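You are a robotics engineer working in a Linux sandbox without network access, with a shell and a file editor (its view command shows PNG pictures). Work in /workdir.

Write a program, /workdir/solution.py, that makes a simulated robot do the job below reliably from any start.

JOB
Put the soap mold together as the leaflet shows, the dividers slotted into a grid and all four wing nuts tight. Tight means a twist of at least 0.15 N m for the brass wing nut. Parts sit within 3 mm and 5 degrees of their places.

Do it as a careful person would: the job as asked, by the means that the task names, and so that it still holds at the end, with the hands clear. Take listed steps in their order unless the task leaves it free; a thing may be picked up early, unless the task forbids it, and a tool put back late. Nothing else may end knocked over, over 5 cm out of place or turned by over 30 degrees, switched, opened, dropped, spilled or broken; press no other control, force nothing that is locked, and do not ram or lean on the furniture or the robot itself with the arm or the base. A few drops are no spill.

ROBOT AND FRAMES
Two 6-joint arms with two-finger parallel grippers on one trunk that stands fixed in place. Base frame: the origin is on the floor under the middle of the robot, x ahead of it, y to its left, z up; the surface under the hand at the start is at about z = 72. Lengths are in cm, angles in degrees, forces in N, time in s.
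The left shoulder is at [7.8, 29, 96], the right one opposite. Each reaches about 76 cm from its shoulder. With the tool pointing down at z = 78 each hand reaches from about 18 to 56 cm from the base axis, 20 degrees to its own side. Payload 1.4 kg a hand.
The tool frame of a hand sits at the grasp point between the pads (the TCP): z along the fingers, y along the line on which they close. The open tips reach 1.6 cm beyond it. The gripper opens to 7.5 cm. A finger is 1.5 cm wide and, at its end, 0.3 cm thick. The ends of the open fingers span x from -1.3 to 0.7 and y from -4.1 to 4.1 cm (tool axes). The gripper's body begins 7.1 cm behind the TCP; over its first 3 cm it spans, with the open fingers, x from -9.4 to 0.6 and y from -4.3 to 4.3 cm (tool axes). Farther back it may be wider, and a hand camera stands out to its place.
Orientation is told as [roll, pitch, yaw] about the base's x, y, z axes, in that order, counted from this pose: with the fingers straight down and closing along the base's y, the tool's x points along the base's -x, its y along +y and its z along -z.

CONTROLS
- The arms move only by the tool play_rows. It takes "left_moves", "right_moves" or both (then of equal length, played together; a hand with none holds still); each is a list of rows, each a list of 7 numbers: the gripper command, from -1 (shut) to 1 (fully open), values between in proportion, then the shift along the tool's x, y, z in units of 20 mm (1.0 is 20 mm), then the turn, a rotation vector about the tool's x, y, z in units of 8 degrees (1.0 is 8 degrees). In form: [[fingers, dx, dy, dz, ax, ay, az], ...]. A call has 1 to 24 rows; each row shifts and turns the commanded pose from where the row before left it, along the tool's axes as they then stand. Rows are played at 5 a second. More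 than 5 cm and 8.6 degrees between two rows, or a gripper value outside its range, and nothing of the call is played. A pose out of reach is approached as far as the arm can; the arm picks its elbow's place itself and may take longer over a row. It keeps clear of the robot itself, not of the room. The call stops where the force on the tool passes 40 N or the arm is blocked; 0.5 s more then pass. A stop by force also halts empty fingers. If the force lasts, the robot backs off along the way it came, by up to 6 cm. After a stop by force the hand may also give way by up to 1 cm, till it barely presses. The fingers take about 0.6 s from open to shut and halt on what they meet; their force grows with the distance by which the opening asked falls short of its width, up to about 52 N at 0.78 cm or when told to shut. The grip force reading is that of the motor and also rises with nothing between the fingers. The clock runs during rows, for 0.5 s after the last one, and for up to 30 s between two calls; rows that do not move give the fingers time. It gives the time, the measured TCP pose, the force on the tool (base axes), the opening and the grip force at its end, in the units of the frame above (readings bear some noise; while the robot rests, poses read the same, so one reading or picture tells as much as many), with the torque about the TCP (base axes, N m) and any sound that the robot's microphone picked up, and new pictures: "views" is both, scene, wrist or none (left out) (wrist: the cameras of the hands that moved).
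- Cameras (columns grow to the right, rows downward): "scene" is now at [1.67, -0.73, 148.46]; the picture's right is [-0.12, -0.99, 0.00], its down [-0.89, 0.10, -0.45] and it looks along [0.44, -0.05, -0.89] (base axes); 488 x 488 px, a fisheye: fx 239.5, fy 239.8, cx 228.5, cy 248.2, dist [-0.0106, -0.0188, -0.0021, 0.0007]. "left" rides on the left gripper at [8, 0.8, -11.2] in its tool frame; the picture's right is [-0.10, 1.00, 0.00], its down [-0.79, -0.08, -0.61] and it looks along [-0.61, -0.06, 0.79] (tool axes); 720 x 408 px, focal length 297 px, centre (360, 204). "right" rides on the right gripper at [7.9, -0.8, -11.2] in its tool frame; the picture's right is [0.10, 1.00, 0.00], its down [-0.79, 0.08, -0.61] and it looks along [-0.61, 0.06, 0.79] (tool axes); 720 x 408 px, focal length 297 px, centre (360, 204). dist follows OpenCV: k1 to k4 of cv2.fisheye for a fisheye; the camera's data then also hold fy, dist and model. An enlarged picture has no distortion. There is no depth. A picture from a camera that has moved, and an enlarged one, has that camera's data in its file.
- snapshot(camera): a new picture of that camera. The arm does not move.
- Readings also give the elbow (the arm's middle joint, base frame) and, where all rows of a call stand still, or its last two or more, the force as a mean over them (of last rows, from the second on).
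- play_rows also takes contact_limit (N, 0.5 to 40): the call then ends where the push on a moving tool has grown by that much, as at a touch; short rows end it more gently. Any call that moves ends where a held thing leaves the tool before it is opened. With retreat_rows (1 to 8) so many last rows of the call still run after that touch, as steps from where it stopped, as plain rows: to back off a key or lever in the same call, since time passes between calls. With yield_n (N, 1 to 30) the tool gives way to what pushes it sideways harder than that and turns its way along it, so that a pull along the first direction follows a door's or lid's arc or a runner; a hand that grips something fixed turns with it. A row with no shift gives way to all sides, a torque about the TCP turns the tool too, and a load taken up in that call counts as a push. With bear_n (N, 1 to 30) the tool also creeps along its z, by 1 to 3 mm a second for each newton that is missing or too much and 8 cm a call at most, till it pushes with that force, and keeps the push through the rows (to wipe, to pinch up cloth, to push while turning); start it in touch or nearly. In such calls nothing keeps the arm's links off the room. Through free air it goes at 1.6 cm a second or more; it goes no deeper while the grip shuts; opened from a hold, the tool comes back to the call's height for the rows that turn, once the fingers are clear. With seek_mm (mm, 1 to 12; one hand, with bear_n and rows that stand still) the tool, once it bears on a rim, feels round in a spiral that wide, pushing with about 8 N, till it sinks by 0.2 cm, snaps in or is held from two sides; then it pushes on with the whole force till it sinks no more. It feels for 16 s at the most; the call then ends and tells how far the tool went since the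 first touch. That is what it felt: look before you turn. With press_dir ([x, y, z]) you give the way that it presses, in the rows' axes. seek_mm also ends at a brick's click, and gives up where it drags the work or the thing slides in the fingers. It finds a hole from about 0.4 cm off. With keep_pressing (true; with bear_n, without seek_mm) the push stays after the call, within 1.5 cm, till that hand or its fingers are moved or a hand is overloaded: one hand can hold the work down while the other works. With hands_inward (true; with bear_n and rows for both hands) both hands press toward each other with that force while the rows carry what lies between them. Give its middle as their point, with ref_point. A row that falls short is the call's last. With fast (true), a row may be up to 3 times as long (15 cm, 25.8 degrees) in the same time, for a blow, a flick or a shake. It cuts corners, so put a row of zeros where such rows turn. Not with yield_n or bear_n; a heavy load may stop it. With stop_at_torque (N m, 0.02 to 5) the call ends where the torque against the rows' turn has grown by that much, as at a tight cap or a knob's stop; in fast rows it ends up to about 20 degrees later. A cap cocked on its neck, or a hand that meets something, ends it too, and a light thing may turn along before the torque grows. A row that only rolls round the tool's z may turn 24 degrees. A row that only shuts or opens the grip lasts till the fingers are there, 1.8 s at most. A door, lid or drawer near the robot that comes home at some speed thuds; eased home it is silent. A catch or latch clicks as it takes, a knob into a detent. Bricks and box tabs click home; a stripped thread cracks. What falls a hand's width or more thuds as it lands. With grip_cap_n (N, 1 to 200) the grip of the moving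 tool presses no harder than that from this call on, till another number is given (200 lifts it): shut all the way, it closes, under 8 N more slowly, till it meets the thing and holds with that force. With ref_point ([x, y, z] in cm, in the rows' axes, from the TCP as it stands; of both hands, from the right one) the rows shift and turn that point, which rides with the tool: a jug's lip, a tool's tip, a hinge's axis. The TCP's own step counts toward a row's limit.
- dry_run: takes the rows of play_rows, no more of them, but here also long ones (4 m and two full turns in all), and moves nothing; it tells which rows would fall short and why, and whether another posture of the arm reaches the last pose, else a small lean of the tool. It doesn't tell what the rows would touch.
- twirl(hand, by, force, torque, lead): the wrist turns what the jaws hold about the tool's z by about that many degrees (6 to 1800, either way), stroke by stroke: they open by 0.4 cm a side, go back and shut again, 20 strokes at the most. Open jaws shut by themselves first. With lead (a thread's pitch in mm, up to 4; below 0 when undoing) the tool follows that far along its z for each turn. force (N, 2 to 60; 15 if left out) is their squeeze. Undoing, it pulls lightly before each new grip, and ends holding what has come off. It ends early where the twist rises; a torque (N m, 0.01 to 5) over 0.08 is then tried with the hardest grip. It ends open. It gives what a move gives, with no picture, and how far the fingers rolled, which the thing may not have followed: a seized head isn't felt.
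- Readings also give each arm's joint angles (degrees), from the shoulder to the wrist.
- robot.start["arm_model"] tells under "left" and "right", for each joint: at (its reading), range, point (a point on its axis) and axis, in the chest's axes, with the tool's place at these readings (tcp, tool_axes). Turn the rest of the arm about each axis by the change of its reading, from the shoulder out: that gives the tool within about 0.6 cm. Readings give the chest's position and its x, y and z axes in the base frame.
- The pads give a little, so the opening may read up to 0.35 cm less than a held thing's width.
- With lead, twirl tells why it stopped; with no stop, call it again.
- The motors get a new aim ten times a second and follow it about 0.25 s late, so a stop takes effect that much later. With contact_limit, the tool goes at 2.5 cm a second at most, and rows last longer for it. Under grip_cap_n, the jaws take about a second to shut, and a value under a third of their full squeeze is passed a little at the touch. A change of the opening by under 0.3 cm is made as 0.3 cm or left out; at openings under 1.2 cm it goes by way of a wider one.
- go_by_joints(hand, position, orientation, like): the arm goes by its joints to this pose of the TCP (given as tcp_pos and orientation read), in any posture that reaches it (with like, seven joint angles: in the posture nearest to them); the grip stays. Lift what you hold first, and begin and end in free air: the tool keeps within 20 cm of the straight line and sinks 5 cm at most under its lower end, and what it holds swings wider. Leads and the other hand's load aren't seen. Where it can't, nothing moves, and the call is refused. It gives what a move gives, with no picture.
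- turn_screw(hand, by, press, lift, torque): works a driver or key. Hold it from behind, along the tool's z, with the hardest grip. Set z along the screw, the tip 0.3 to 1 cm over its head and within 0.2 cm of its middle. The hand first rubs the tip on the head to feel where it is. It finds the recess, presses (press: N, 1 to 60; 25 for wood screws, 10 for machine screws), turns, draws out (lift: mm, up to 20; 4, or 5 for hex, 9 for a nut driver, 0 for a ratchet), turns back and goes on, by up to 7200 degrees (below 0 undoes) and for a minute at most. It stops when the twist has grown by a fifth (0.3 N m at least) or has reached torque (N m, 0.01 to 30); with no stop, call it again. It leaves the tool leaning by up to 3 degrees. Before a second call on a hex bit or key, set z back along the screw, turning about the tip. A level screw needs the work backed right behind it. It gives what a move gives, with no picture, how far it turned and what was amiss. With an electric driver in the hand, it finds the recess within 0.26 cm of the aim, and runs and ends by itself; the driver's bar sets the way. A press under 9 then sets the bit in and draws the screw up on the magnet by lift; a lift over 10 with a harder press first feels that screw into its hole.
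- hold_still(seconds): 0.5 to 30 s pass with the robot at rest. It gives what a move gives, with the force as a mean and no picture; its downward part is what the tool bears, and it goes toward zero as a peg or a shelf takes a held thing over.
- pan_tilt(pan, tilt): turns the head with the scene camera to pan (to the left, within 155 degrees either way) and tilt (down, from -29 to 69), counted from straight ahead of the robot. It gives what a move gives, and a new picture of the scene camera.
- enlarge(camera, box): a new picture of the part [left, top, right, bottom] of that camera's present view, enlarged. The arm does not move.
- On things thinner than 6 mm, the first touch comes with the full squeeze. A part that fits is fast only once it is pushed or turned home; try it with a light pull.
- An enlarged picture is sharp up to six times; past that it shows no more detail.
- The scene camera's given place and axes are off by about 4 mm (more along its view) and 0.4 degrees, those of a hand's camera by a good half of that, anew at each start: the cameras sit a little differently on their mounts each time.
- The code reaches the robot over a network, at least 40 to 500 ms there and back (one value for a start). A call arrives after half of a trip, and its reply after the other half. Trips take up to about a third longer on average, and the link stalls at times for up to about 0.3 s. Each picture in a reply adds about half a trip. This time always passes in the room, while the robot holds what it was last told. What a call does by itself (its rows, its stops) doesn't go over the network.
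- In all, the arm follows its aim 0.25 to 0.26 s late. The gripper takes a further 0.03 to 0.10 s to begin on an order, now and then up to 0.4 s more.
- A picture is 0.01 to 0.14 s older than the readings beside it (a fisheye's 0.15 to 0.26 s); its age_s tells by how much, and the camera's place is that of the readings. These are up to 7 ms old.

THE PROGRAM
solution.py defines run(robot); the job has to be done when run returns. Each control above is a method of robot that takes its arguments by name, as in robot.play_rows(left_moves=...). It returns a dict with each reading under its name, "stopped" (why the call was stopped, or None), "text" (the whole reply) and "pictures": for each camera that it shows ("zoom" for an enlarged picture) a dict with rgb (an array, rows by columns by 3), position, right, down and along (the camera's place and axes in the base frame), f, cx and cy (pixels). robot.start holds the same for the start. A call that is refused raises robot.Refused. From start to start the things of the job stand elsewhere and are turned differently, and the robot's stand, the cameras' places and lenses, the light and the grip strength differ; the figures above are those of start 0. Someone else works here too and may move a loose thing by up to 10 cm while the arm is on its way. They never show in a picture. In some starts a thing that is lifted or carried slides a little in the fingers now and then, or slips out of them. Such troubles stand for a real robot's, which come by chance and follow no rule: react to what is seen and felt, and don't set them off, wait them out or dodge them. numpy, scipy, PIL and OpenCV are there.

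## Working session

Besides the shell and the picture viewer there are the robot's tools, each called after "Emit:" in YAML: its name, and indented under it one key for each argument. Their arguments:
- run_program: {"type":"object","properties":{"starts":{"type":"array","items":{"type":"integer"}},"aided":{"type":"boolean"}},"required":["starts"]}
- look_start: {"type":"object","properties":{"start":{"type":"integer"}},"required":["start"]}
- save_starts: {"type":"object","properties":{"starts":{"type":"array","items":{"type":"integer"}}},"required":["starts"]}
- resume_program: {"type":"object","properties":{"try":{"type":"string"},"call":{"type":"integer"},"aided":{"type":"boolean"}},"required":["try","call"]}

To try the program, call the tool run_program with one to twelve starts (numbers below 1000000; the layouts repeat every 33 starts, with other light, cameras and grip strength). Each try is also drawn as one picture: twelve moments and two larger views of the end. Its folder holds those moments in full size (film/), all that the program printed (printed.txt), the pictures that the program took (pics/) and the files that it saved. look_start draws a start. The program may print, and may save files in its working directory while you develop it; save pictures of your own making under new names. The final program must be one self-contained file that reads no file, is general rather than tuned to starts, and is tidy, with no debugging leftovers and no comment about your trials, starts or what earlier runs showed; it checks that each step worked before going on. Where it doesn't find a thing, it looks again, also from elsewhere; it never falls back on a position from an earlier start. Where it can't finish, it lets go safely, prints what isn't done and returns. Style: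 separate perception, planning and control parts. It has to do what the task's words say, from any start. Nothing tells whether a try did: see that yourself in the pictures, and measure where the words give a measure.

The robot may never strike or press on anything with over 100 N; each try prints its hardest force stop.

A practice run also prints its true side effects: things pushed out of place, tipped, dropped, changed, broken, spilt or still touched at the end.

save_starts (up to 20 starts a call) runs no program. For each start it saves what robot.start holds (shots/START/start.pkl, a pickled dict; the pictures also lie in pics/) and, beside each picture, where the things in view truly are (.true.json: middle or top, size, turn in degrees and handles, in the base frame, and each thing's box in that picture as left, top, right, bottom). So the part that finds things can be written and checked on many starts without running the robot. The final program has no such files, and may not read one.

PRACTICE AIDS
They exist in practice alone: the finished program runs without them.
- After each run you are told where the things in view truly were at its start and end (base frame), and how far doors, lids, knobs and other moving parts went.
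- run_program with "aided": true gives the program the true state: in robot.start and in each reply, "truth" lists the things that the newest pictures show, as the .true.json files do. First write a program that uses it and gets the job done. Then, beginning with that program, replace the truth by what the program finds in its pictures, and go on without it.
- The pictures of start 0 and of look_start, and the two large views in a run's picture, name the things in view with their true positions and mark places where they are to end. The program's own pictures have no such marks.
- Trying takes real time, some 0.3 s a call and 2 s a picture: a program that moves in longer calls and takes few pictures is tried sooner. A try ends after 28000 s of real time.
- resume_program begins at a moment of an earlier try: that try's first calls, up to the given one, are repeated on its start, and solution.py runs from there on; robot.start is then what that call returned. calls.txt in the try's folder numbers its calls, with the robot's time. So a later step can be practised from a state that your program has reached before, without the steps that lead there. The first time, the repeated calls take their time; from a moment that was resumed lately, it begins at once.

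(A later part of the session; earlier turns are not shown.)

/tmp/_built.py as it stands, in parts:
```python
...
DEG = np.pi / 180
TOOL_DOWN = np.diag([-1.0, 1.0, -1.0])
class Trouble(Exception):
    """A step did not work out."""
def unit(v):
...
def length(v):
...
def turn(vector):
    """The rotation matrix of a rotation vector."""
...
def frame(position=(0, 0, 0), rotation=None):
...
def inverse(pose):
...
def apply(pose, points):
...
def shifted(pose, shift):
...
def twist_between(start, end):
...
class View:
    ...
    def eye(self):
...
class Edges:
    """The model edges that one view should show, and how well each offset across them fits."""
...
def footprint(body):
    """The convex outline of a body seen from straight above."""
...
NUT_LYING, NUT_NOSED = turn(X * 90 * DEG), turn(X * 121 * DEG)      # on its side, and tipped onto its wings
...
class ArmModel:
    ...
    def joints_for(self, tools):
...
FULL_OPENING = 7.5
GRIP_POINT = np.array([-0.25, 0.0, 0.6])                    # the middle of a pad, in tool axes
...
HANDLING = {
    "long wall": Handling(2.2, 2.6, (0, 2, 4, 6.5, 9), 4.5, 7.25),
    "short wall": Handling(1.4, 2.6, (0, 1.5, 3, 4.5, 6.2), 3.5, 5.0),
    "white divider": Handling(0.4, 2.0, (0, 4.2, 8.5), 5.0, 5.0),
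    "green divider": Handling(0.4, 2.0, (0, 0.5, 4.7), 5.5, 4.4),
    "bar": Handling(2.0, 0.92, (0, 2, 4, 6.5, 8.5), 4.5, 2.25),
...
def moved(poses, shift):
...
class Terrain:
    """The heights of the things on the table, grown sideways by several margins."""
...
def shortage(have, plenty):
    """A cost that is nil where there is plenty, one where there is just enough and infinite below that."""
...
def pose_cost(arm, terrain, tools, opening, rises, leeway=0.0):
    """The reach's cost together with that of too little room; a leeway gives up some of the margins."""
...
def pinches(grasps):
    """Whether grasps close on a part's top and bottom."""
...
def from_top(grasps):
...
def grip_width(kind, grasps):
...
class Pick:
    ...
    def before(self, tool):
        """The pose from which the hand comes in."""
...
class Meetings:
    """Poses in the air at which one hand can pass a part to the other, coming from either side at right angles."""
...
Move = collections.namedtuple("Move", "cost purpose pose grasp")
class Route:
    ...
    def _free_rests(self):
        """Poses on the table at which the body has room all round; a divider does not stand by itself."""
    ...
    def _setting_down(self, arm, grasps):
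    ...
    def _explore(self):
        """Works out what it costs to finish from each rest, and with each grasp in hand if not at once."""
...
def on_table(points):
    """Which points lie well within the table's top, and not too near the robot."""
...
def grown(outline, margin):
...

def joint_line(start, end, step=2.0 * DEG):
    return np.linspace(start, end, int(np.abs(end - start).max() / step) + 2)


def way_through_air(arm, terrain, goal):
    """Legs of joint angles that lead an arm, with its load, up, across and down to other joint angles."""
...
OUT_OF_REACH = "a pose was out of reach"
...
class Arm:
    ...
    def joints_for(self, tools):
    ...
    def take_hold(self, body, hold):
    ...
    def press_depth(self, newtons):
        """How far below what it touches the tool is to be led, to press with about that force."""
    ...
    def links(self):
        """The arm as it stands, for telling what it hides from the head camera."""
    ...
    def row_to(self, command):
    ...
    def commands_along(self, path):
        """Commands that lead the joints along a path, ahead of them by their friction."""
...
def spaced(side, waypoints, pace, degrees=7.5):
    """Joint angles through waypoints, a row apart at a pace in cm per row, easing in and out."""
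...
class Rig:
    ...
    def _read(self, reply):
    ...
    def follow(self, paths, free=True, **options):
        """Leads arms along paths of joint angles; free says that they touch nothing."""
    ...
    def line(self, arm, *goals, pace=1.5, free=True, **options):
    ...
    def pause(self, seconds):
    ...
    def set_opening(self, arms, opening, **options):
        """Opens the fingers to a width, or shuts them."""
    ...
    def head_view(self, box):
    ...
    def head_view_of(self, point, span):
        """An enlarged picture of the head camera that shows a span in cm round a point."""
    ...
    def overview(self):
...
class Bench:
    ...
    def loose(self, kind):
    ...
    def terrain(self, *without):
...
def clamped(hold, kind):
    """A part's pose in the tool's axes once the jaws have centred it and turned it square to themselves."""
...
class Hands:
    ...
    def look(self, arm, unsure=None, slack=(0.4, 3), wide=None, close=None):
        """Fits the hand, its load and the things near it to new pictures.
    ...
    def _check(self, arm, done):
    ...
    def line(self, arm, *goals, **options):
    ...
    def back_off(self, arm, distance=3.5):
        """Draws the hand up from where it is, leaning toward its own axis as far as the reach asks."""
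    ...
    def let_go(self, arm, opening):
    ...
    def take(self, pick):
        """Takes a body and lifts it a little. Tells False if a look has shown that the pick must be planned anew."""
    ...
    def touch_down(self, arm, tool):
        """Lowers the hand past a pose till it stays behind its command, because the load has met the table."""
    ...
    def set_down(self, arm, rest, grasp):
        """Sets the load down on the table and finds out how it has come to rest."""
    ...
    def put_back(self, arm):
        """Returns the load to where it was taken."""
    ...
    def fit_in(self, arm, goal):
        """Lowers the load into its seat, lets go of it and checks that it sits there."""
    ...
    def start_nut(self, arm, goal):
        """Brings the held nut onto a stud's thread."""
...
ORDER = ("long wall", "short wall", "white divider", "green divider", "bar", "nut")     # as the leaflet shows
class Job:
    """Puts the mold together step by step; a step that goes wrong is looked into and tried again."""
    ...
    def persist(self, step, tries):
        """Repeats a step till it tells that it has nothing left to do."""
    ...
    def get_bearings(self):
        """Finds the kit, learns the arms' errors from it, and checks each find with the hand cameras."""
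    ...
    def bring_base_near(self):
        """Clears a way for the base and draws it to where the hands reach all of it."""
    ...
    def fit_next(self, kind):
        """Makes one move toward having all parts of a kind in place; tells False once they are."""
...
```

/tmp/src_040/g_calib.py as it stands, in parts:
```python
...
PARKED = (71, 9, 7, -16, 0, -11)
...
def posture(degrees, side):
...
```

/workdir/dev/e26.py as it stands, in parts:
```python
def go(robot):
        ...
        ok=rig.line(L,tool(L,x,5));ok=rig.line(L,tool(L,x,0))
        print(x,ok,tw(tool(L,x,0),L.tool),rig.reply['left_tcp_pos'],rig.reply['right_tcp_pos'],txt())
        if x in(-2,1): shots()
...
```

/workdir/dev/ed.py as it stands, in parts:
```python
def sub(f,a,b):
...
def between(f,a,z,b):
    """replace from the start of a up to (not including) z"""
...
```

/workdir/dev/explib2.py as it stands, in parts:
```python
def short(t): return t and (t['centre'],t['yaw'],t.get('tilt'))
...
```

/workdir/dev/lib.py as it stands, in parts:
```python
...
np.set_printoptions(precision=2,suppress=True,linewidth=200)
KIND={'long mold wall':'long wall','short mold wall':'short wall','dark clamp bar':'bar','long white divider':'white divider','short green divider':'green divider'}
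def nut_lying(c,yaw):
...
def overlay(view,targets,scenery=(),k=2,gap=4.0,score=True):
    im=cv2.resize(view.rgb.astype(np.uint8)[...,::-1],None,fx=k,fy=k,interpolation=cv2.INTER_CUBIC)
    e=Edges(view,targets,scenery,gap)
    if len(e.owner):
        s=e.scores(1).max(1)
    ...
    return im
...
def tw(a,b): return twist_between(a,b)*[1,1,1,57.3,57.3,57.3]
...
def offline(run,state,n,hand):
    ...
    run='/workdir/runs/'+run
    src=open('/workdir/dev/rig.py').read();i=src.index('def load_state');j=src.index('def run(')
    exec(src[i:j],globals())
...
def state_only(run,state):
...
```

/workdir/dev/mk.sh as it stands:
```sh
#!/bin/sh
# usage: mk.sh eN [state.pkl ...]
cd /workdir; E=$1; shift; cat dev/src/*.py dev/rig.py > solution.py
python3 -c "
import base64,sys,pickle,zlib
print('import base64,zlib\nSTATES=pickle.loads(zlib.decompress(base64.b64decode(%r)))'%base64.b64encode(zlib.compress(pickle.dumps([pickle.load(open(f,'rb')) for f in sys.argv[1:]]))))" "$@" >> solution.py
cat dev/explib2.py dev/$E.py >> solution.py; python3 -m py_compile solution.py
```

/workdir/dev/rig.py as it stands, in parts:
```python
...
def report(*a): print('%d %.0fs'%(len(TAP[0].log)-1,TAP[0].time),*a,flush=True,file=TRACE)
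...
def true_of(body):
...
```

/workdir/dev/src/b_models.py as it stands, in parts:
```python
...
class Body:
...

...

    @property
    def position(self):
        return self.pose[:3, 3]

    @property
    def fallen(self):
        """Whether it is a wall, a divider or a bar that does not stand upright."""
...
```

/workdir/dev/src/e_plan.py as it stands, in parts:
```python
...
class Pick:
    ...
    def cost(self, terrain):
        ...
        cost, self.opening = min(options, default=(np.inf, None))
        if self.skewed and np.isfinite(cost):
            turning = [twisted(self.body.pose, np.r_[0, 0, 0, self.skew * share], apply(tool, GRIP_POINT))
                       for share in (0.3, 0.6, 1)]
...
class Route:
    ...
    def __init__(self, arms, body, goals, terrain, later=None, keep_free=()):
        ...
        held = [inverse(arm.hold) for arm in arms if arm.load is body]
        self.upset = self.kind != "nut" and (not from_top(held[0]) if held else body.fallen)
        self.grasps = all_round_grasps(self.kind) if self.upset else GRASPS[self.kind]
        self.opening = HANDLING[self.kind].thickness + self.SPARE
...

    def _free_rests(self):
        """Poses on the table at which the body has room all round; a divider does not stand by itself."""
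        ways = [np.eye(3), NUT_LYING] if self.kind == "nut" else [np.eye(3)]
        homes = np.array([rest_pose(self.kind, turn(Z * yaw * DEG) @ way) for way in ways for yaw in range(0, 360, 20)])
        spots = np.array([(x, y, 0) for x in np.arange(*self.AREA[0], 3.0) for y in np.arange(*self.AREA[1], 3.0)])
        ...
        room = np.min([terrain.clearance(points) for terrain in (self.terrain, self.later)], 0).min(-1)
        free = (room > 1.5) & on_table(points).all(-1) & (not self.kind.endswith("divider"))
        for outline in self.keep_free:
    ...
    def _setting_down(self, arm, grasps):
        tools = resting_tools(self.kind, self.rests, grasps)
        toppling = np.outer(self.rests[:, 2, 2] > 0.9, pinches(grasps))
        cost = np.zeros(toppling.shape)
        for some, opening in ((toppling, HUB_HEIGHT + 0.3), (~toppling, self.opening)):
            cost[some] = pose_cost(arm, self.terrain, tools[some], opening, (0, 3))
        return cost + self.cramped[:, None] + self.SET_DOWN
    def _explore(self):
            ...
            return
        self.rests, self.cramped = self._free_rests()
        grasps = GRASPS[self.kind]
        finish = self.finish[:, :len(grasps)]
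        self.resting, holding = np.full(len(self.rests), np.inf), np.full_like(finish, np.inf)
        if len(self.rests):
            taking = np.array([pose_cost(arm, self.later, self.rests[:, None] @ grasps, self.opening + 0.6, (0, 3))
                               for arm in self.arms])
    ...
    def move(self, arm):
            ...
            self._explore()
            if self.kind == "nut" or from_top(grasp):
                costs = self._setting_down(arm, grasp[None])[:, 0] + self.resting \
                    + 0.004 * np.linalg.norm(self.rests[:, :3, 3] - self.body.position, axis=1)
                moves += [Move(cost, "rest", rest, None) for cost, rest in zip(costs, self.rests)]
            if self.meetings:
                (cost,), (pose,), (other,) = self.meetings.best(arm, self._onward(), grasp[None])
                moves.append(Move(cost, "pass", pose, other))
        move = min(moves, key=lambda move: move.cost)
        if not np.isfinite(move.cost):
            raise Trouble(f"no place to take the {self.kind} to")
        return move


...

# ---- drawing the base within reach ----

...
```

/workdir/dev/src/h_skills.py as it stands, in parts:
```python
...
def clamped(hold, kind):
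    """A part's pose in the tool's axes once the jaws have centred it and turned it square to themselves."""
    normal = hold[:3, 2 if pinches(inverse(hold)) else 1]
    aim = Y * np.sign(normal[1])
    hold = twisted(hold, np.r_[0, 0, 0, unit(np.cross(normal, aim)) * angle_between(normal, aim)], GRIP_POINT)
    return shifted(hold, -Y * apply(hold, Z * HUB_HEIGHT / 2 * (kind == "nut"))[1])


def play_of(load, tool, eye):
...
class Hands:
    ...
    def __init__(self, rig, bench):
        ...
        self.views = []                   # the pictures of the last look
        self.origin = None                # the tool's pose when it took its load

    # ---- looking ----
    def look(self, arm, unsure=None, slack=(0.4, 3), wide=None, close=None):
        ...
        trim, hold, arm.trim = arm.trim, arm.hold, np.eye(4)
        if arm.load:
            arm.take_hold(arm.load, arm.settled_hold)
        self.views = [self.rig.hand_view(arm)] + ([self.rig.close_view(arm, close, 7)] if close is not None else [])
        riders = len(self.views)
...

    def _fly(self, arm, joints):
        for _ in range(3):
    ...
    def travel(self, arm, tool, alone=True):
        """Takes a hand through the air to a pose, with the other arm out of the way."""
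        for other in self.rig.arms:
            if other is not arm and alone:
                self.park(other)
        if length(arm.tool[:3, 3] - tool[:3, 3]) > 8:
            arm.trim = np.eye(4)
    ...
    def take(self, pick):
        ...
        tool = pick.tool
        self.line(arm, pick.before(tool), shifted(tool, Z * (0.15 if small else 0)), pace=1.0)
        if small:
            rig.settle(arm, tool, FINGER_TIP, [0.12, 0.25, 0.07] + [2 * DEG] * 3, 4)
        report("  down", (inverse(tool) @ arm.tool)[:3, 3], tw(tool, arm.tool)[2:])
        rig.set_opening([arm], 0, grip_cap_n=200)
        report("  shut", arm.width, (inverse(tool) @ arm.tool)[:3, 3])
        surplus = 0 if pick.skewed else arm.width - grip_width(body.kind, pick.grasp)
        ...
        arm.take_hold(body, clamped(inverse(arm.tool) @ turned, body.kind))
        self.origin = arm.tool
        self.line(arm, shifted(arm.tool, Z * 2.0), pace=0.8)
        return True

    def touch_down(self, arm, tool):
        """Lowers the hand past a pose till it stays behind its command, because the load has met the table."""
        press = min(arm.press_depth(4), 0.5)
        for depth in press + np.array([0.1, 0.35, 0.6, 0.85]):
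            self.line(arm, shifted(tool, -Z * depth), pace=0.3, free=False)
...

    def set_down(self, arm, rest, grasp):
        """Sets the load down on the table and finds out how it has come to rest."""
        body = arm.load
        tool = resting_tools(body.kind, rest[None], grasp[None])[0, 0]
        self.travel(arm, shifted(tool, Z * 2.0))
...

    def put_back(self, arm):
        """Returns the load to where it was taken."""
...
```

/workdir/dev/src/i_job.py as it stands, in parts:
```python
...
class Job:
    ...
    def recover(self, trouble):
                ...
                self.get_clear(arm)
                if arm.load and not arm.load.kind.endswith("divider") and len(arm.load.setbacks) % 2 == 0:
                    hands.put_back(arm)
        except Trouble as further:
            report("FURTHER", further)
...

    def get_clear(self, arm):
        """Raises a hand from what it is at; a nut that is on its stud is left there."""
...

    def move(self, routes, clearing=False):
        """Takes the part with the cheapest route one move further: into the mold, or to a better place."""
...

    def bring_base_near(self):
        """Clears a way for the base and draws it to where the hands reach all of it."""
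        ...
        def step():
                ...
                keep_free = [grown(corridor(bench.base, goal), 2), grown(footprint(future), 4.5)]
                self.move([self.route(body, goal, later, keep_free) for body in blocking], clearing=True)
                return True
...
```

```bash
cd /workdir/dev; cat > p.py <<'EOF'
from ed import *
# ---- job ----
between('i','    def move(self, routes, clearing=False):','    def bring_base_near','''    def move(self, routes):
        """Takes the part with the cheapest route one move further: into the mold, or to a better place or grasp."""
        hands, pick = self.hands, None
        arm = next((arm for arm in self.arms if arm.load), None)
        if arm:
            route = next(route for route in routes if route.body is arm.load)
        else:
            (cost, pick), route = min(((route.pick(), route) for route in routes), key=lambda option: option[0][0])
            report("plan", route.kind, round(cost, 2), route.body.position)
            if pick is None:
                raise Trouble(f"no way to take the {route.kind}")
            arm, self.pick = pick.arm, pick
            if not hands.take(pick):
                return
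        move = route.move(arm)
        if move.purpose != "fit" and not (pick and pick.skewed and route.kind == "nut"):
            match = hands.look(arm, close=arm.load.position if route.kind == "nut" else None)
            report("  held", round(match.quality(arm.load), 2), pick and tw(pick.grasp, inverse(arm.hold)), short(true_of(arm.load)))
            move = route.move(arm)
        if move.purpose == "pass":
            hands.hand_over(arm, move.pose, move.grasp)
        elif move.purpose == "rest":
            hands.set_down(arm, move.pose)
            report("  true", short(true_of(route.body)))
        elif route.kind == "nut":
            hands.start_nut(arm, move.pose)
        else:
            hands.fit_in(arm, move.pose)
        if move.purpose == "fit": report("FITTED", route.kind, short(true_of(route.body))); save_state(self.rig, self.bench, route.kind.replace(" ", "_"))   # DEV
        self.pick = None

''')
sub('i','''self.move([self.route(body, goal, later, keep_free) for body in blocking], clearing=True)''','''self.move([self.route(body, goal, later, keep_free) for body in blocking])''')
sub('i','''                if arm.load and not arm.load.kind.endswith("divider") and len(arm.load.setbacks) % 2 == 0:
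                    hands.put_back(arm)
''','''                if arm.load and not arm.load.kind.endswith("divider") and len(arm.load.setbacks) % 2 == 0 \\
                        and (arm.load.kind == "nut" or from_top(inverse(arm.hold))):
                    self.put_aside(arm)
''')
sub('i','''    def get_clear(self, arm):''','''    def put_aside(self, arm):
        """Sets a hand's load down where it is best taken again."""
        route = self.route(arm.load, self.bench.base.pose, None, [grown(footprint(self.bench.base), 3)])
        self.hands.set_down(arm, route.aside(arm).pose)

    def get_clear(self, arm):''')
sub('i','''                if arm.load:
                    self.hands.put_back(arm)
                self.hands.park(arm)''','''                if arm.load:
                    self.put_aside(arm)
                self.hands.park(arm)''')
# ---- route ----
sub('e','''        self.upset = self.kind != "nut" and (not from_top(held[0]) if held else body.fallen)
''','''        self.stands = not self.kind.endswith("divider")
        self.upset = self.kind != "nut" and (not (self.stands and from_top(held[0])) if held else body.fallen)
''')
sub('e','''        """Poses on the table at which the body has room all round; a divider does not stand by itself."""
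        ways = [np.eye(3), NUT_LYING] if self.kind == "nut" else [np.eye(3)]
''','''        """Poses on the table, turned in some ways, at which the body has room all round."""
''')
sub('e','''    def _free_rests(self):''','''    def _free_rests(self, ways):''')
sub('e''',''' & on_table(points).all(-1) & (not self.kind.endswith("divider"))''',''' & on_table(points).all(-1)''')
sub('e','''        self.rests, self.cramped = self._free_rests()
''','''        self.rests, self.cramped = self._free_rests([np.eye(3), NUT_LYING][:1 + (self.kind == "nut")])
''')
sub('e','''        if len(self.rests):
            taking''','''        if len(self.rests) and self.stands:
            taking''')
between('e','''            if self.kind == "nut" or from_top(grasp):
                costs = self._setting_down''','''            if self.meetings:''','''            if self.kind == "nut" or from_top(grasp):
                moves += self._rest_moves(arm, self.resting)
''')
sub('e','''        move = min(moves, key=lambda move: move.cost)
        if not np.isfinite(move.cost):
            raise Trouble(f"no place to take the {self.kind} to")
        return move
''','''        return self._cheapest(moves)

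    def aside(self, arm):
        """The best place for setting the body in an arm's hand down, in the way that the grasp allows."""
        self._explore()
        if self.kind == "nut" or from_top(inverse(arm.hold)):
            return self._cheapest(self._rest_moves(arm, np.minimum(self.resting, 20)))
        self.rests, self.cramped = self._free_rests([turn(X * quarter * np.pi / 2) for quarter in (1, 2, 3)])
        return self._cheapest(self._rest_moves(arm, 0))

    def _rest_moves(self, arm, onward):
        costs = self._setting_down(arm, inverse(arm.hold)[None])[:, 0] + onward \\
            + 0.004 * np.linalg.norm(self.rests[:, :3, 3] - self.body.position, axis=1)
        return [Move(cost, "rest", rest, None) for cost, rest in zip(costs, self.rests)]

    def _cheapest(self, moves):
        moves = [move for move in moves if np.isfinite(move.cost)]
        if not moves:
            raise Trouble(f"no place to take the {self.kind} to")
        return min(moves, key=lambda move: move.cost)
''')
sub('e','''        toppling = np.outer(self.rests[:, 2, 2] > 0.9, pinches(grasps))
        cost = np.zeros(toppling.shape)
        for some, opening in ((toppling, HUB_HEIGHT + 0.3), (~toppling, self.opening)):
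''','''        toppling = np.outer(self.rests[:, 2, 2] > 0.9, pinches(grasps))
        cost = np.zeros(toppling.shape)
        for some, opening in ((toppling, HUB_HEIGHT + 0.3), (~toppling, grip_width(self.kind, grasps).max() + self.SPARE)):
''')
sub('e','''        if self.skewed and np.isfinite(cost):
''','''        if self.skewed and self.body.kind != "nut":
            spread = (HANDLING[self.body.kind].thickness / 2 + 1.0) * np.tan(abs(self.skew[2]))
            cost += float(shortage(self.body.shape.high[0] - abs(apply(self.grasp, GRIP_POINT)[0]) - spread - 0.6, 1.0))
        if self.skewed and np.isfinite(cost):
''')
# ---- skills ----
sub('h','''    """A part's pose in the tool's axes once the jaws have centred it and turned it square to themselves."""
''','''    """A part's pose in the tool's axes once the jaws have centred it and turned it square to themselves.

    If the part is the same either way up, the side that the hand comes from is its top.
    """
    if kind in REVERSIBLE and hold[2, 2] > 0.5:
        hold = hold @ END_OVER_END
''')
sub('h','''        self.origin = None                # the tool's pose when it took its load
''','')
sub('h','''        self.origin = arm.tool
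''','')
between('h','''    def put_back(self, arm):''','''    # ---- drawing the base''','''    def withdraw(self, arm, width):
        """Opens the fingers round a part that the other hand holds, and draws them back along their length."""
        self.let_go(arm, min(width + Meetings.PLAY, FULL_OPENING))
        self.line(arm, arm.tool @ frame(-Z * Meetings.BACK), pace=1.0)

    def hand_over(self, giver, pose, grasp):
        """Holds the load out at a pose, where the other hand takes it with a grasp, unless it has slid on the way."""
        body, hold, taker = giver.load, giver.hold, self.other(giver)
        self.travel(giver, pose @ inverse(hold))
        quality = self.look(giver, wide=body.position).quality(body)
        slide = twist_between(hold, giver.hold)
        report("hand over", giver.hand, round(quality, 2), tw(hold, giver.hold), grasp[:3, 3], grasp[:3, 2], short(true_of(body)))
        if length(slide[:3]) > 1.0 or length(slide[3:]) > 8 * DEG:
            return
        width = float(grip_width(body.kind, grasp))
        taker.opening = min(width + Meetings.PLAY, FULL_OPENING)
        self.travel(taker, body.pose @ grasp @ frame(-Z * Meetings.BACK), alone=False)
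        self._check(giver, True)
        try:
            self.line(taker, body.pose @ grasp, pace=0.8)
            self.rig.set_opening([taker], 0)
            report("  taken", taker.width, giver.width, tw(body.pose @ grasp, taker.tool))
            self._check(giver, True)
            if abs(taker.width - width) > 0.4:
                raise Trouble(f"the {taker.hand} hand did not close well on the {body.kind}")
        except Trouble:
            self.withdraw(taker, width)
            raise
        giver.load = None
        taker.take_hold(body, clamped(inverse(taker.tool) @ body.pose, body.kind))
        self.withdraw(giver, giver.width)
        self.park(giver)
        self._check(taker, True)
        quality = self.look(taker, wide=body.position).quality(body)
        report("  has it", round(quality, 2), tw(grasp, inverse(taker.hold)), short(true_of(body)))

''')
sub('h','''    def set_down(self, arm, rest, grasp):
        """Sets the load down on the table and finds out how it has come to rest."""
        body = arm.load
''','''    def set_down(self, arm, rest):
        """Sets the load down on the table and finds out how it has come to rest."""
        body, grasp = arm.load, inverse(arm.hold)
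''')
between('h','''    def _fly(self, arm, joints):''','''        """Takes a hand through the air''','''    def other(self, arm):
        return next(other for other in self.rig.arms if other is not arm)

    def _fly(self, arm, joints):
        other = self.other(arm)
        obstacles = [body for body in self.bench.things if body is not arm.load]
        if not other.parked:
            obstacles += gripper_bodies(other.tool, other.width) + other.links()[-1:]
        for _ in range(3):
            legs = way_through_air(arm, Terrain(obstacles), joints)
            path = [step for leg, pace in zip(legs, (2.0, 3.0, 2.0)) if np.abs(leg[-1] - leg[0]).max() > 0.002
                    for step in spaced(arm.side, leg, pace)]
            done = not path or self.rig.follow({arm: path})
            if self.rig.stop != OUT_OF_REACH:
                break
        self._check(arm, done)

    def park(self, arm):
        if not arm.parked:
            arm.trim = np.eye(4)
            self._fly(arm, posture(PARKED, arm.side))

    def travel(self, arm, tool, alone=True):
''')
sub('h','''        for other in self.rig.arms:
            if other is not arm and alone:
                self.park(other)
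''','''        if alone:
            self.park(self.other(arm))
''')
sub('f','''    @property
    def lag(self):''','''    @property
    def parked(self):
        return np.abs(self.joints - posture(PARKED, self.side)).max() < 5 * DEG

    @property
    def lag(self):''')
sub('h','''        self.line(arm, pick.before(tool), shifted(tool, Z * (0.15 if small else 0)), pace=1.0)
''','''        thin = body.kind.endswith("divider") and pinches(pick.grasp)
        self.line(arm, pick.before(tool), shifted(tool, Z * (0.15 if small else 0.4 if thin else 0)), pace=1.0)
        if thin:
            self.touch_down(arm, tool, 1.5)
''')
sub('h','''        rig.set_opening([arm], 0, grip_cap_n=200)
        report("  shut"''','''        if pick.skew.any() or body.fallen:
            rig.set_opening([arm], 0, grip_cap_n=6)
        rig.set_opening([arm], 0, grip_cap_n=200)
        report("  shut"''')
sub('h','''    def touch_down(self, arm, tool):
        """Lowers the hand past a pose till it stays behind its command, because the load has met the table."""
        press = min(arm.press_depth(4), 0.5)
''','''    def touch_down(self, arm, tool, newtons=4.0):
        """Lowers the hand past a pose till it stays behind its command, because it or its load has met the table."""
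        press = min(arm.press_depth(newtons), 0.5)
''')
sub('/workdir/dev/rig.py','''    e=Edges(view,targets,scenery,gap)
''','''    if not len(targets): return im
    e=Edges(view,targets,scenery,gap)
''')
EOF
python3 p.py; head -22 src/g_calib.py; sed -n 80,200p lib.py | head -40; python3 calls.py 040_start36 162 175 | cut -c1-200
```

```text
# ======================================================================================
# Calibration: what the cameras tell about the arms
# ======================================================================================

# Postures of the left arm, as joint angles in degrees.
PARKED = (71, 9, 7, -16, 0, -11)
TOUR = [(7, 19, 11, -30, 0, 78), (-4, 15, 24, -67, 0, 60), (12, 12, 24, -36, 0, 0), (10, 50, -38, -18, -31, -43),
        (-14, 48, -33, -10, 0, 0), (-14, 22, 2, -24, 0, -90), (-8, 12, 20, -45, 22, -70), (-28, 16, 14, -30, 0, 9)]
LOOKOUTS = [(12, 12, 24, -36, 0, 0), (40, 25, 0, -25, 0, 0), (-14, 48, -33, -10, 0, 0), (20, 48, -33, -25, 0, 0),
            (-28, 16, 14, -30, 0, 9), (-50, 5, 25, -30, 0, -40)]


def posture(degrees, side):
    return np.multiply(degrees, (side, 1, 1, 1, side, side)) * DEG


def calibrate_mount(arm, views):
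    """Finds the camera's place on the hand from the fingers, which alone stay sharp in the mean picture."""
    sideways = frame((0, 0, 300), turn(Y * np.pi / 2))
    mean = dict(views[0].picture, rgb=np.mean([view.rgb for view in views], 0))
    view = View(mean, sideways @ arm.mount)
    fingers = [Body("finger", sideways @ frame((0, side * arm.width / 2, 0)),
    sights=calibrate(rig,things,V)
    return robot,rig,things,V,sights

def offline(run,state,n,hand):
    """rig and bench from a saved state, with the readings of call n; pictures by call number"""
    run='/workdir/runs/'+run
    src=open('/workdir/dev/rig.py').read();i=src.index('def load_state');j=src.index('def run(')
    exec(src[i:j],globals())
    L=pickle.load(open(run+'/log.pkl','rb'));G=pic_groups(run);g=0;P={}
    for k,(name,kw,r,_) in enumerate(L):
        if k and (name in('snapshot','enlarge','pan_tilt') or kw.get('views')): g+=1;P[k]=G[g]
    class R:
        start=L[0][2];k=n
        def snapshot(s,**kw):
            s.k+=1;return {'pictures':{c:load_pic(f) for c,f in P[s.k].items()}}
        enlarge=snapshot
    rig,bench=load_state(R(),pickle.load(open(glob.glob(run+'/state_%04d*'%state)[0],'rb')))
    for k in range(state+1,n+1):
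        if 'left_joint angles' in L[k][2]: rig._read(L[k][2])
    for a in rig.arms: a.trim=np.eye(4)
    return rig,bench,rig.arms[hand=='right'],L
def truth_at(L,n,name):
    for k in range(n,0,-1):
        T=[t for t in L[k][2].get('truth',[]) if name in t['name']]
        if T: return T
def state_only(run,state):
    src=open('/workdir/dev/rig.py').read();i=src.index('def load_state');j=src.index('job_run=run')
    exec(src[i:j],globals())
    class R: start=None
    return load_state(R(),pickle.load(open(glob.glob('/workdir/runs/%s/state_%04d*'%(run,state))[0],'rb')))
162 326s play r 24  p [26.4, -52.32, 94.92] o [0.0, -1.4, -31.1] j [-45.7, 15.0, 0.0, 94.4, 69.3, 89.6, -14.5] F [1.2, -0.2, -0.4] T [-0.02, 0.02, -0.01] w 3.37 0.0 
163 328s play r 5  p [13.78, -55.64, 96.99] o [0.3, -0.3, -60.2] j [-71.5, 8.3, 0.0, 97.9, 73.6, 89.7, -11.3] F [1.4, -5.5, 1.5] T [0.0, 0.01, 0.08] w 3.37 0.1 
164 332s play l 14  p [30.6, 31.07, 79.57] o [1.8, 5.0, 84.0] j [-14.8, 16.6, 0.0, 133.2, 33.7, 86.0, 69.0] F [0.3, 1.0, 0.8] T [0.02, 0.03, -0.07] w 3.37 0.0 
165 snapshot {'camera': 'left'}
166 enlarge {'camera': 'scene', 'box': [84, 244, 185, 345]}
167 334s play l 5  p [30.96, 31.48, 76.41] o [2.1, 4.7, 84.5] j [-15.3, 23.4, 0.0, 133.7, 26.5, 86.4, 69.0] F [0.4, -1.1, 1.0] T [-0.02, 0.02, 0.04] w 3.37 0.1 
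168 335s play l 1 {'grip_cap_n': 200} p [30.95, 31.46, 76.37] o [2.2, 4.6, 84.4] j [-15.2, 23.5, 0.0, 133.7, 26.5, 86.4, 69.0] F [0.4, -0.4, 1.3] T [-0.07, 0.03, -0.01] w 1.33 51.4 
169 336s play l 3  p [31.1, 31.48, 78.41] o [2.2, 4.7, 84.4] j [-15.2, 19.8, 0.0, 132.3, 31.6, 86.4, 69.0] F [1.3, -0.3, -3.6] T [0.0, -0.02, 0.04] w 1.33 51.1 
170 338s play l 21  p [31.3, 31.34, 87.22] o [2.0, 4.6, 84.2] j [-14.8, 7.2, 0.0, 123.4, 52.9, 86.4, 69.3] F [-1.2, 0.6, -1.4] T [0.04, -0.04, -0.06] w 0.0 39.3 stopped in row 6 (left hand): the held 
171 339s play l 1  p [31.3, 31.38, 87.21] o [1.9, 4.6, 84.3] j [-14.9, 7.2, 0.0, 123.4, 52.8, 86.4, 69.2] F [0.3, -0.1, 0.0] T [0.01, -0.02, -0.04] w 1.21 0.2 
172 343s play l 15  p [13.93, 55.83, 96.74] o [0.0, 0.7, 60.1] j [-71.1, 9.7, 0.0, 97.1, 74.0, 90.1, -11.0] F [0.2, -3.5, -1.8] T [0.03, -0.02, 0.01] w 1.21 0.0 
173 enlarge {'camera': 'scene', 'box': [68, 175, 218, 325]}
174 enlarge {'camera': 'scene', 'box': [158, 175, 308, 325]}
175 enlarge {'camera': 'scene', 'box': [250, 175, 400, 325]}
```

```bash
cd /workdir/dev; python3 -c "
import pickle
L=pickle.load(open('../runs/040_start36/log.pkl','rb'))
for t in L[174][2]['truth']:
    if 'short mold' in t['name'] or 'white' in t['name']: print(t)
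"; python3 sum.py 040 33 | head -40; ls ../runs/040_start33/*.pkl | head -30
```

```text
{'name': 'short mold wall', 'centre': [27.2, 32.1, 72.7], 'size': [15.3, 1.4, 5.0], 'yaw': 84.0, 'tilt': 90, 'foot_top_z': [72.0, 73.4]}
{'name': 'short mold wall', 'centre': [61.6, -32.1, 74.5], 'size': [15.3, 1.4, 5.0], 'yaw': 83.0, 'tilt': 0, 'foot_top_z': [72.0, 77.0]}
{'name': 'long white divider', 'centre': [59.4, 37.1, 75.0], 'size': [21.8, 0.4, 4.4], 'yaw': 7.0, 'tilt': 0, 'foot_top_z': [72.8, 77.2]}
{'name': 'long white divider', 'centre': [59.9, 33.0, 75.0], 'size': [21.8, 0.4, 4.4], 'yaw': 7.0, 'tilt': 0, 'foot_top_z': [72.8, 77.2]}
33: [17 nut is not where it was] ...Ll1 Ll1 .Sr3 .Sl9 Wl2 [259/t1 white divider sticks on way to its seat] Wl1 Gr2 Gr2 Gr2 Gr3 Br3 Bl11 Nr2 T Nl2 T ..Nl2 T .Nr1 T T [931 fingers did not close well on nut in mold] T T 
../runs/040_start33/log.pkl
../runs/040_start33/state_0013_calibrated.pkl
../runs/040_start33/state_0098_drawn.pkl
../runs/040_start33/state_0116_long_wall.pkl
../runs/040_start33/state_0135_long_wall.pkl
../runs/040_start33/state_0174_short_wall.pkl
../runs/040_start33/state_0221_short_wall.pkl
../runs/040_start33/state_0238_white_divider.pkl
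../runs/040_start33/state_0272_white_divider.pkl
../runs/040_start33/state_0294_green_divider.pkl
../runs/040_start33/state_0312_green_divider.pkl
../runs/040_start33/state_0330_green_divider.pkl
../runs/040_start33/state_0350_green_divider.pkl
../runs/040_start33/state_0369_bar.pkl
../runs/040_start33/state_0399_bar.pkl
../runs/040_start33/state_0420_nut.pkl
../runs/040_start33/state_0509_tight.pkl
../runs/040_start33/state_0529_nut.pkl
../runs/040_start33/state_0622_tight.pkl
../runs/040_start33/state_0688_nut.pkl
../runs/040_start33/state_0782_tight.pkl
../runs/040_start33/state_0820_nut.pkl
../runs/040_start33/state_0909_tight.pkl
../runs/040_start33/state_0923_tight.pkl
../runs/040_start33/state_0944_tight.pkl
../runs/040_start33/state_0956_tight.pkl
```

```bash
cd /workdir/dev; cat > p.py <<'EOF'
from ed import *
sub('e','''def joint_line(start, end''','''def viewpoint(arms, terrain, point, eyes):
    """An arm and a tool pose from which its camera shows a point well, and from another side than some eyes."""
    ways = np.array([frame(rotation=turn(Z * yaw * DEG) @ turn(Y * tilt * DEG) @ TOOL_DOWN)
                     for yaw in range(0, 360, 30) for tilt in (-35, -15, 5, 25, 45)])
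    options = []
    for arm, distance in itertools.product(arms, (26, 32, 40, 50)):
        sights = ways[:, :3, :3] @ unit(arm.mount[:3, 2] - 0.2 * arm.mount[:3, 1])
        tools = moved(ways, point - distance * sights - ways[:, :3, :3] @ arm.mount[:3, 3])
        parallax = np.arccos((sights @ unit(point - np.array(eyes)).T).max(1).clip(-1, 1))
        cost = pose_cost(arm, terrain, tools, FULL_OPENING, (0,)) + shortage(tools[:, 2, 3] - 84, 2) \\
            + 3 * shortage(parallax, 45 * DEG) + 3 * (1 + sights[:, 2]) + ((distance - 26) / 15) ** 2
        options.append((cost.min(), arm, tools[cost.argmin()]))
    cost, arm, tool = min(options, key=lambda option: option[0])
    if not np.isfinite(cost):
        raise Trouble("there is no place to look from")
    return arm, tool


def joint_line(start, end''')
EOF
python3 p.py
cat > e27.py <<'EOF'
def dump_view(v): return dict(picture=v.picture,pose=v.pose,blockers=v._blockers and [(b.shape,b.pose) for b in v.blockers],veils=[(b.shape,b.pose) for b in v.veils],tint=v.tint)
def go(robot):
    MAX_CALLS[0]=700;MAX_WALL[0]=2400
    job=Job(robot);rig=job.rig
    seed=int(abs(robot.start['left_tcp_pos'][0]*1000+robot.start['right_tcp_pos'][1]*77))
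    rng=np.random.default_rng(seed);mode=seed%4
    job.get_bearings();job.bring_base_near();hands,bench=job.hands,job.bench
    for kind in ORDER[:mode]: job.persist(lambda:job.fit_next(kind),20)
    drops=[['long wall','short wall','white divider','green divider','bar'],['short wall','white divider','green divider','bar'],['white divider','green divider','bar','green divider'],['green divider','bar','nut','green divider']][mode]
    gone=[]
    for kind in drops:
        try:
            routes=[job.route(b,bench.base.pose,None,[grown(footprint(bench.base),3)]) for b in bench.loose(kind) if b not in gone]
            for _ in range(3):
                (cost,pick),route=min(((r.pick(),r) for r in routes),key=lambda o:o[0][0])
                if hands.take(pick): break
            arm,body=pick.arm,pick.body;origin=body.pose
            move=route.move(arm)
            goal=shifted(move.pose,Z*(HANDLING[kind].level+1.1 if move.purpose=='fit' else 2))@inverse(arm.hold)
            legs=way_through_air(arm,bench.terrain(body),arm.joints_for(goal))
            path=[s for leg,pace in zip(legs,(2.0,3.0,2.0)) if np.abs(leg[-1]-leg[0]).max()>0.002 for s in spaced(arm.side,leg,pace)]
            n=int(rng.uniform(0.1,1)*len(path))+1
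            cmds=arm.commands_along(path[:n+2])
            rows=[]
            for i,c in enumerate(cmds):
                if i==max(len(cmds)-4,0): arm.opening=arm.width+1.0
                rows.append(arm.row_to(c))
            for i in range(0,len(rows),24): rig._read(robot.play_rows(**{arm.hand+'_moves':rows[i:i+24]}))
            last=body.pose;arm.load=arm.hold=None;rig.pause(1.0)
            gone.append(body);bench.things.remove(body)
            hands.back_off(arm);hands.park(arm)
            V=rig.overview();T=[]
            rig.head_view([20,100,440,400]);T=robot.truth
            known=[b.position for b in bench.things]+[b.position for b in gone[:-1]]
            c=[t for t in T if NAMES[kind] in t['name'] and 'holder' not in t['name']]
            t=max(c,key=lambda t:min([length(np.array(t['centre'])-b.position) for b in bench.things+gone[:-1] if b.kind==kind],default=0))
            p=np.array(t['centre']);print('DROP',kind,n,len(path),last[:3,3],short(t),t['foot_top_z'])
            body.pose=frame(p,turn(Z*t['yaw']*DEG)@turn(X*t['tilt']*DEG))
            V.append(rig.head_view_of(p,40));eyes=[V[0].eye]
            for _ in range(2):
                a,tool=viewpoint(rig.arms,bench.terrain(),p,eyes);a.opening=7.5
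                hands.travel(a,tool);hands.look(a);V.append(hands.views[0]);eyes.append(V[-1].eye)
            pickle.dump(dict(kind=kind,truth=t,all=T,last=last,origin=origin,things=[(b.kind,b.pose) for b in bench.things],fitted=[bench.things.index(b) for b in bench.fitted],gone=[(b.kind,b.pose) for b in gone[:-1]],
                views=[dict(picture={k:v_ for k,v_ in v.picture.items()},pose=v.pose,tint=rig.tint if i<4 else [a for a in rig.arms if length(v.eye-eyes[i-3])<1e-6 or 1][0].tint,looks0=v.looks[0,0],
                  blockers=[(SH.index(b.shape),b.pose) for b in v.blockers],veils=[(SH.index(b.shape),b.pose) for b in v.veils]) for i,v in enumerate(V)]),open('drop_%d.pkl'%len(gone),'wb'))
            save_state(rig,bench,'drop%d'%len(gone))
        except Trouble as e:
            print('T',kind,e)
            for a in rig.arms:
                job.get_clear(a)
                if a.load: hands.let_go(a,5)
SH=[FINGERS[-1],FINGERS[1],PALM,CAMERA_STICK]+ARM_LINKS
EOF
sh mk.sh e27; python3 - <<'EOF'
import sys;sys.path.insert(0,'/workdir/dev')
from lib import *
rig,bench=state_only('040_start36',161)
for p in [(27,32,73),(60,-30,73),(70,0,73),(38,0,78),(22,-10,73)]:
    p=np.array(p,float);eyes=[np.array([2,0,148.])]
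    for i in range(2):
        t0=time.time();a,t=viewpoint(rig.arms,bench.terrain(),p,eyes);e=apply(t,a.mount[:3,3]);eyes.append(e)
        print(p,a.hand,t[:3,3],e-p,'%.1f'%(time.time()-t0))
EOF
```

```text
[27. 32. 73.] left [27.23 36.39 90.75] [ 1.24 11.56 29.81] 0.0
[27. 32. 73.] left [25.83 33.57 91.18] [-0.74 -1.2  31.97] 0.0
[ 60. -30.  73.] right [ 58.64 -31.42  85.59] [-0.72  1.1  25.97] 0.0
[ 60. -30.  73.] right [ 55.35 -39.54  88.38] [ -9.29 -19.    24.02] 0.0
[70.  0. 73.] right [ 59.85 -19.79  87.67] [-15.96 -31.26  19.19] 0.0
[70.  0. 73.] left [59.58 19.13 87.63] [-16.17  31.11  19.26] 0.0
[38.  0. 78.] left [39.92  1.12 90.16] [ 8.64  3.82 24.22] 0.0
[38.  0. 78.] right [38.47 -2.51 90.49] [ 1.18 -9.44 24.2 ] 0.0
[ 22. -10.  73.] right [ 24.41 -10.85  85.49] [ 8.76 -3.7  24.2 ] 0.0
[ 22. -10.  73.] right [ 20.3  -14.43  91.07] [ -4.55 -10.78  29.78] 0.0
```

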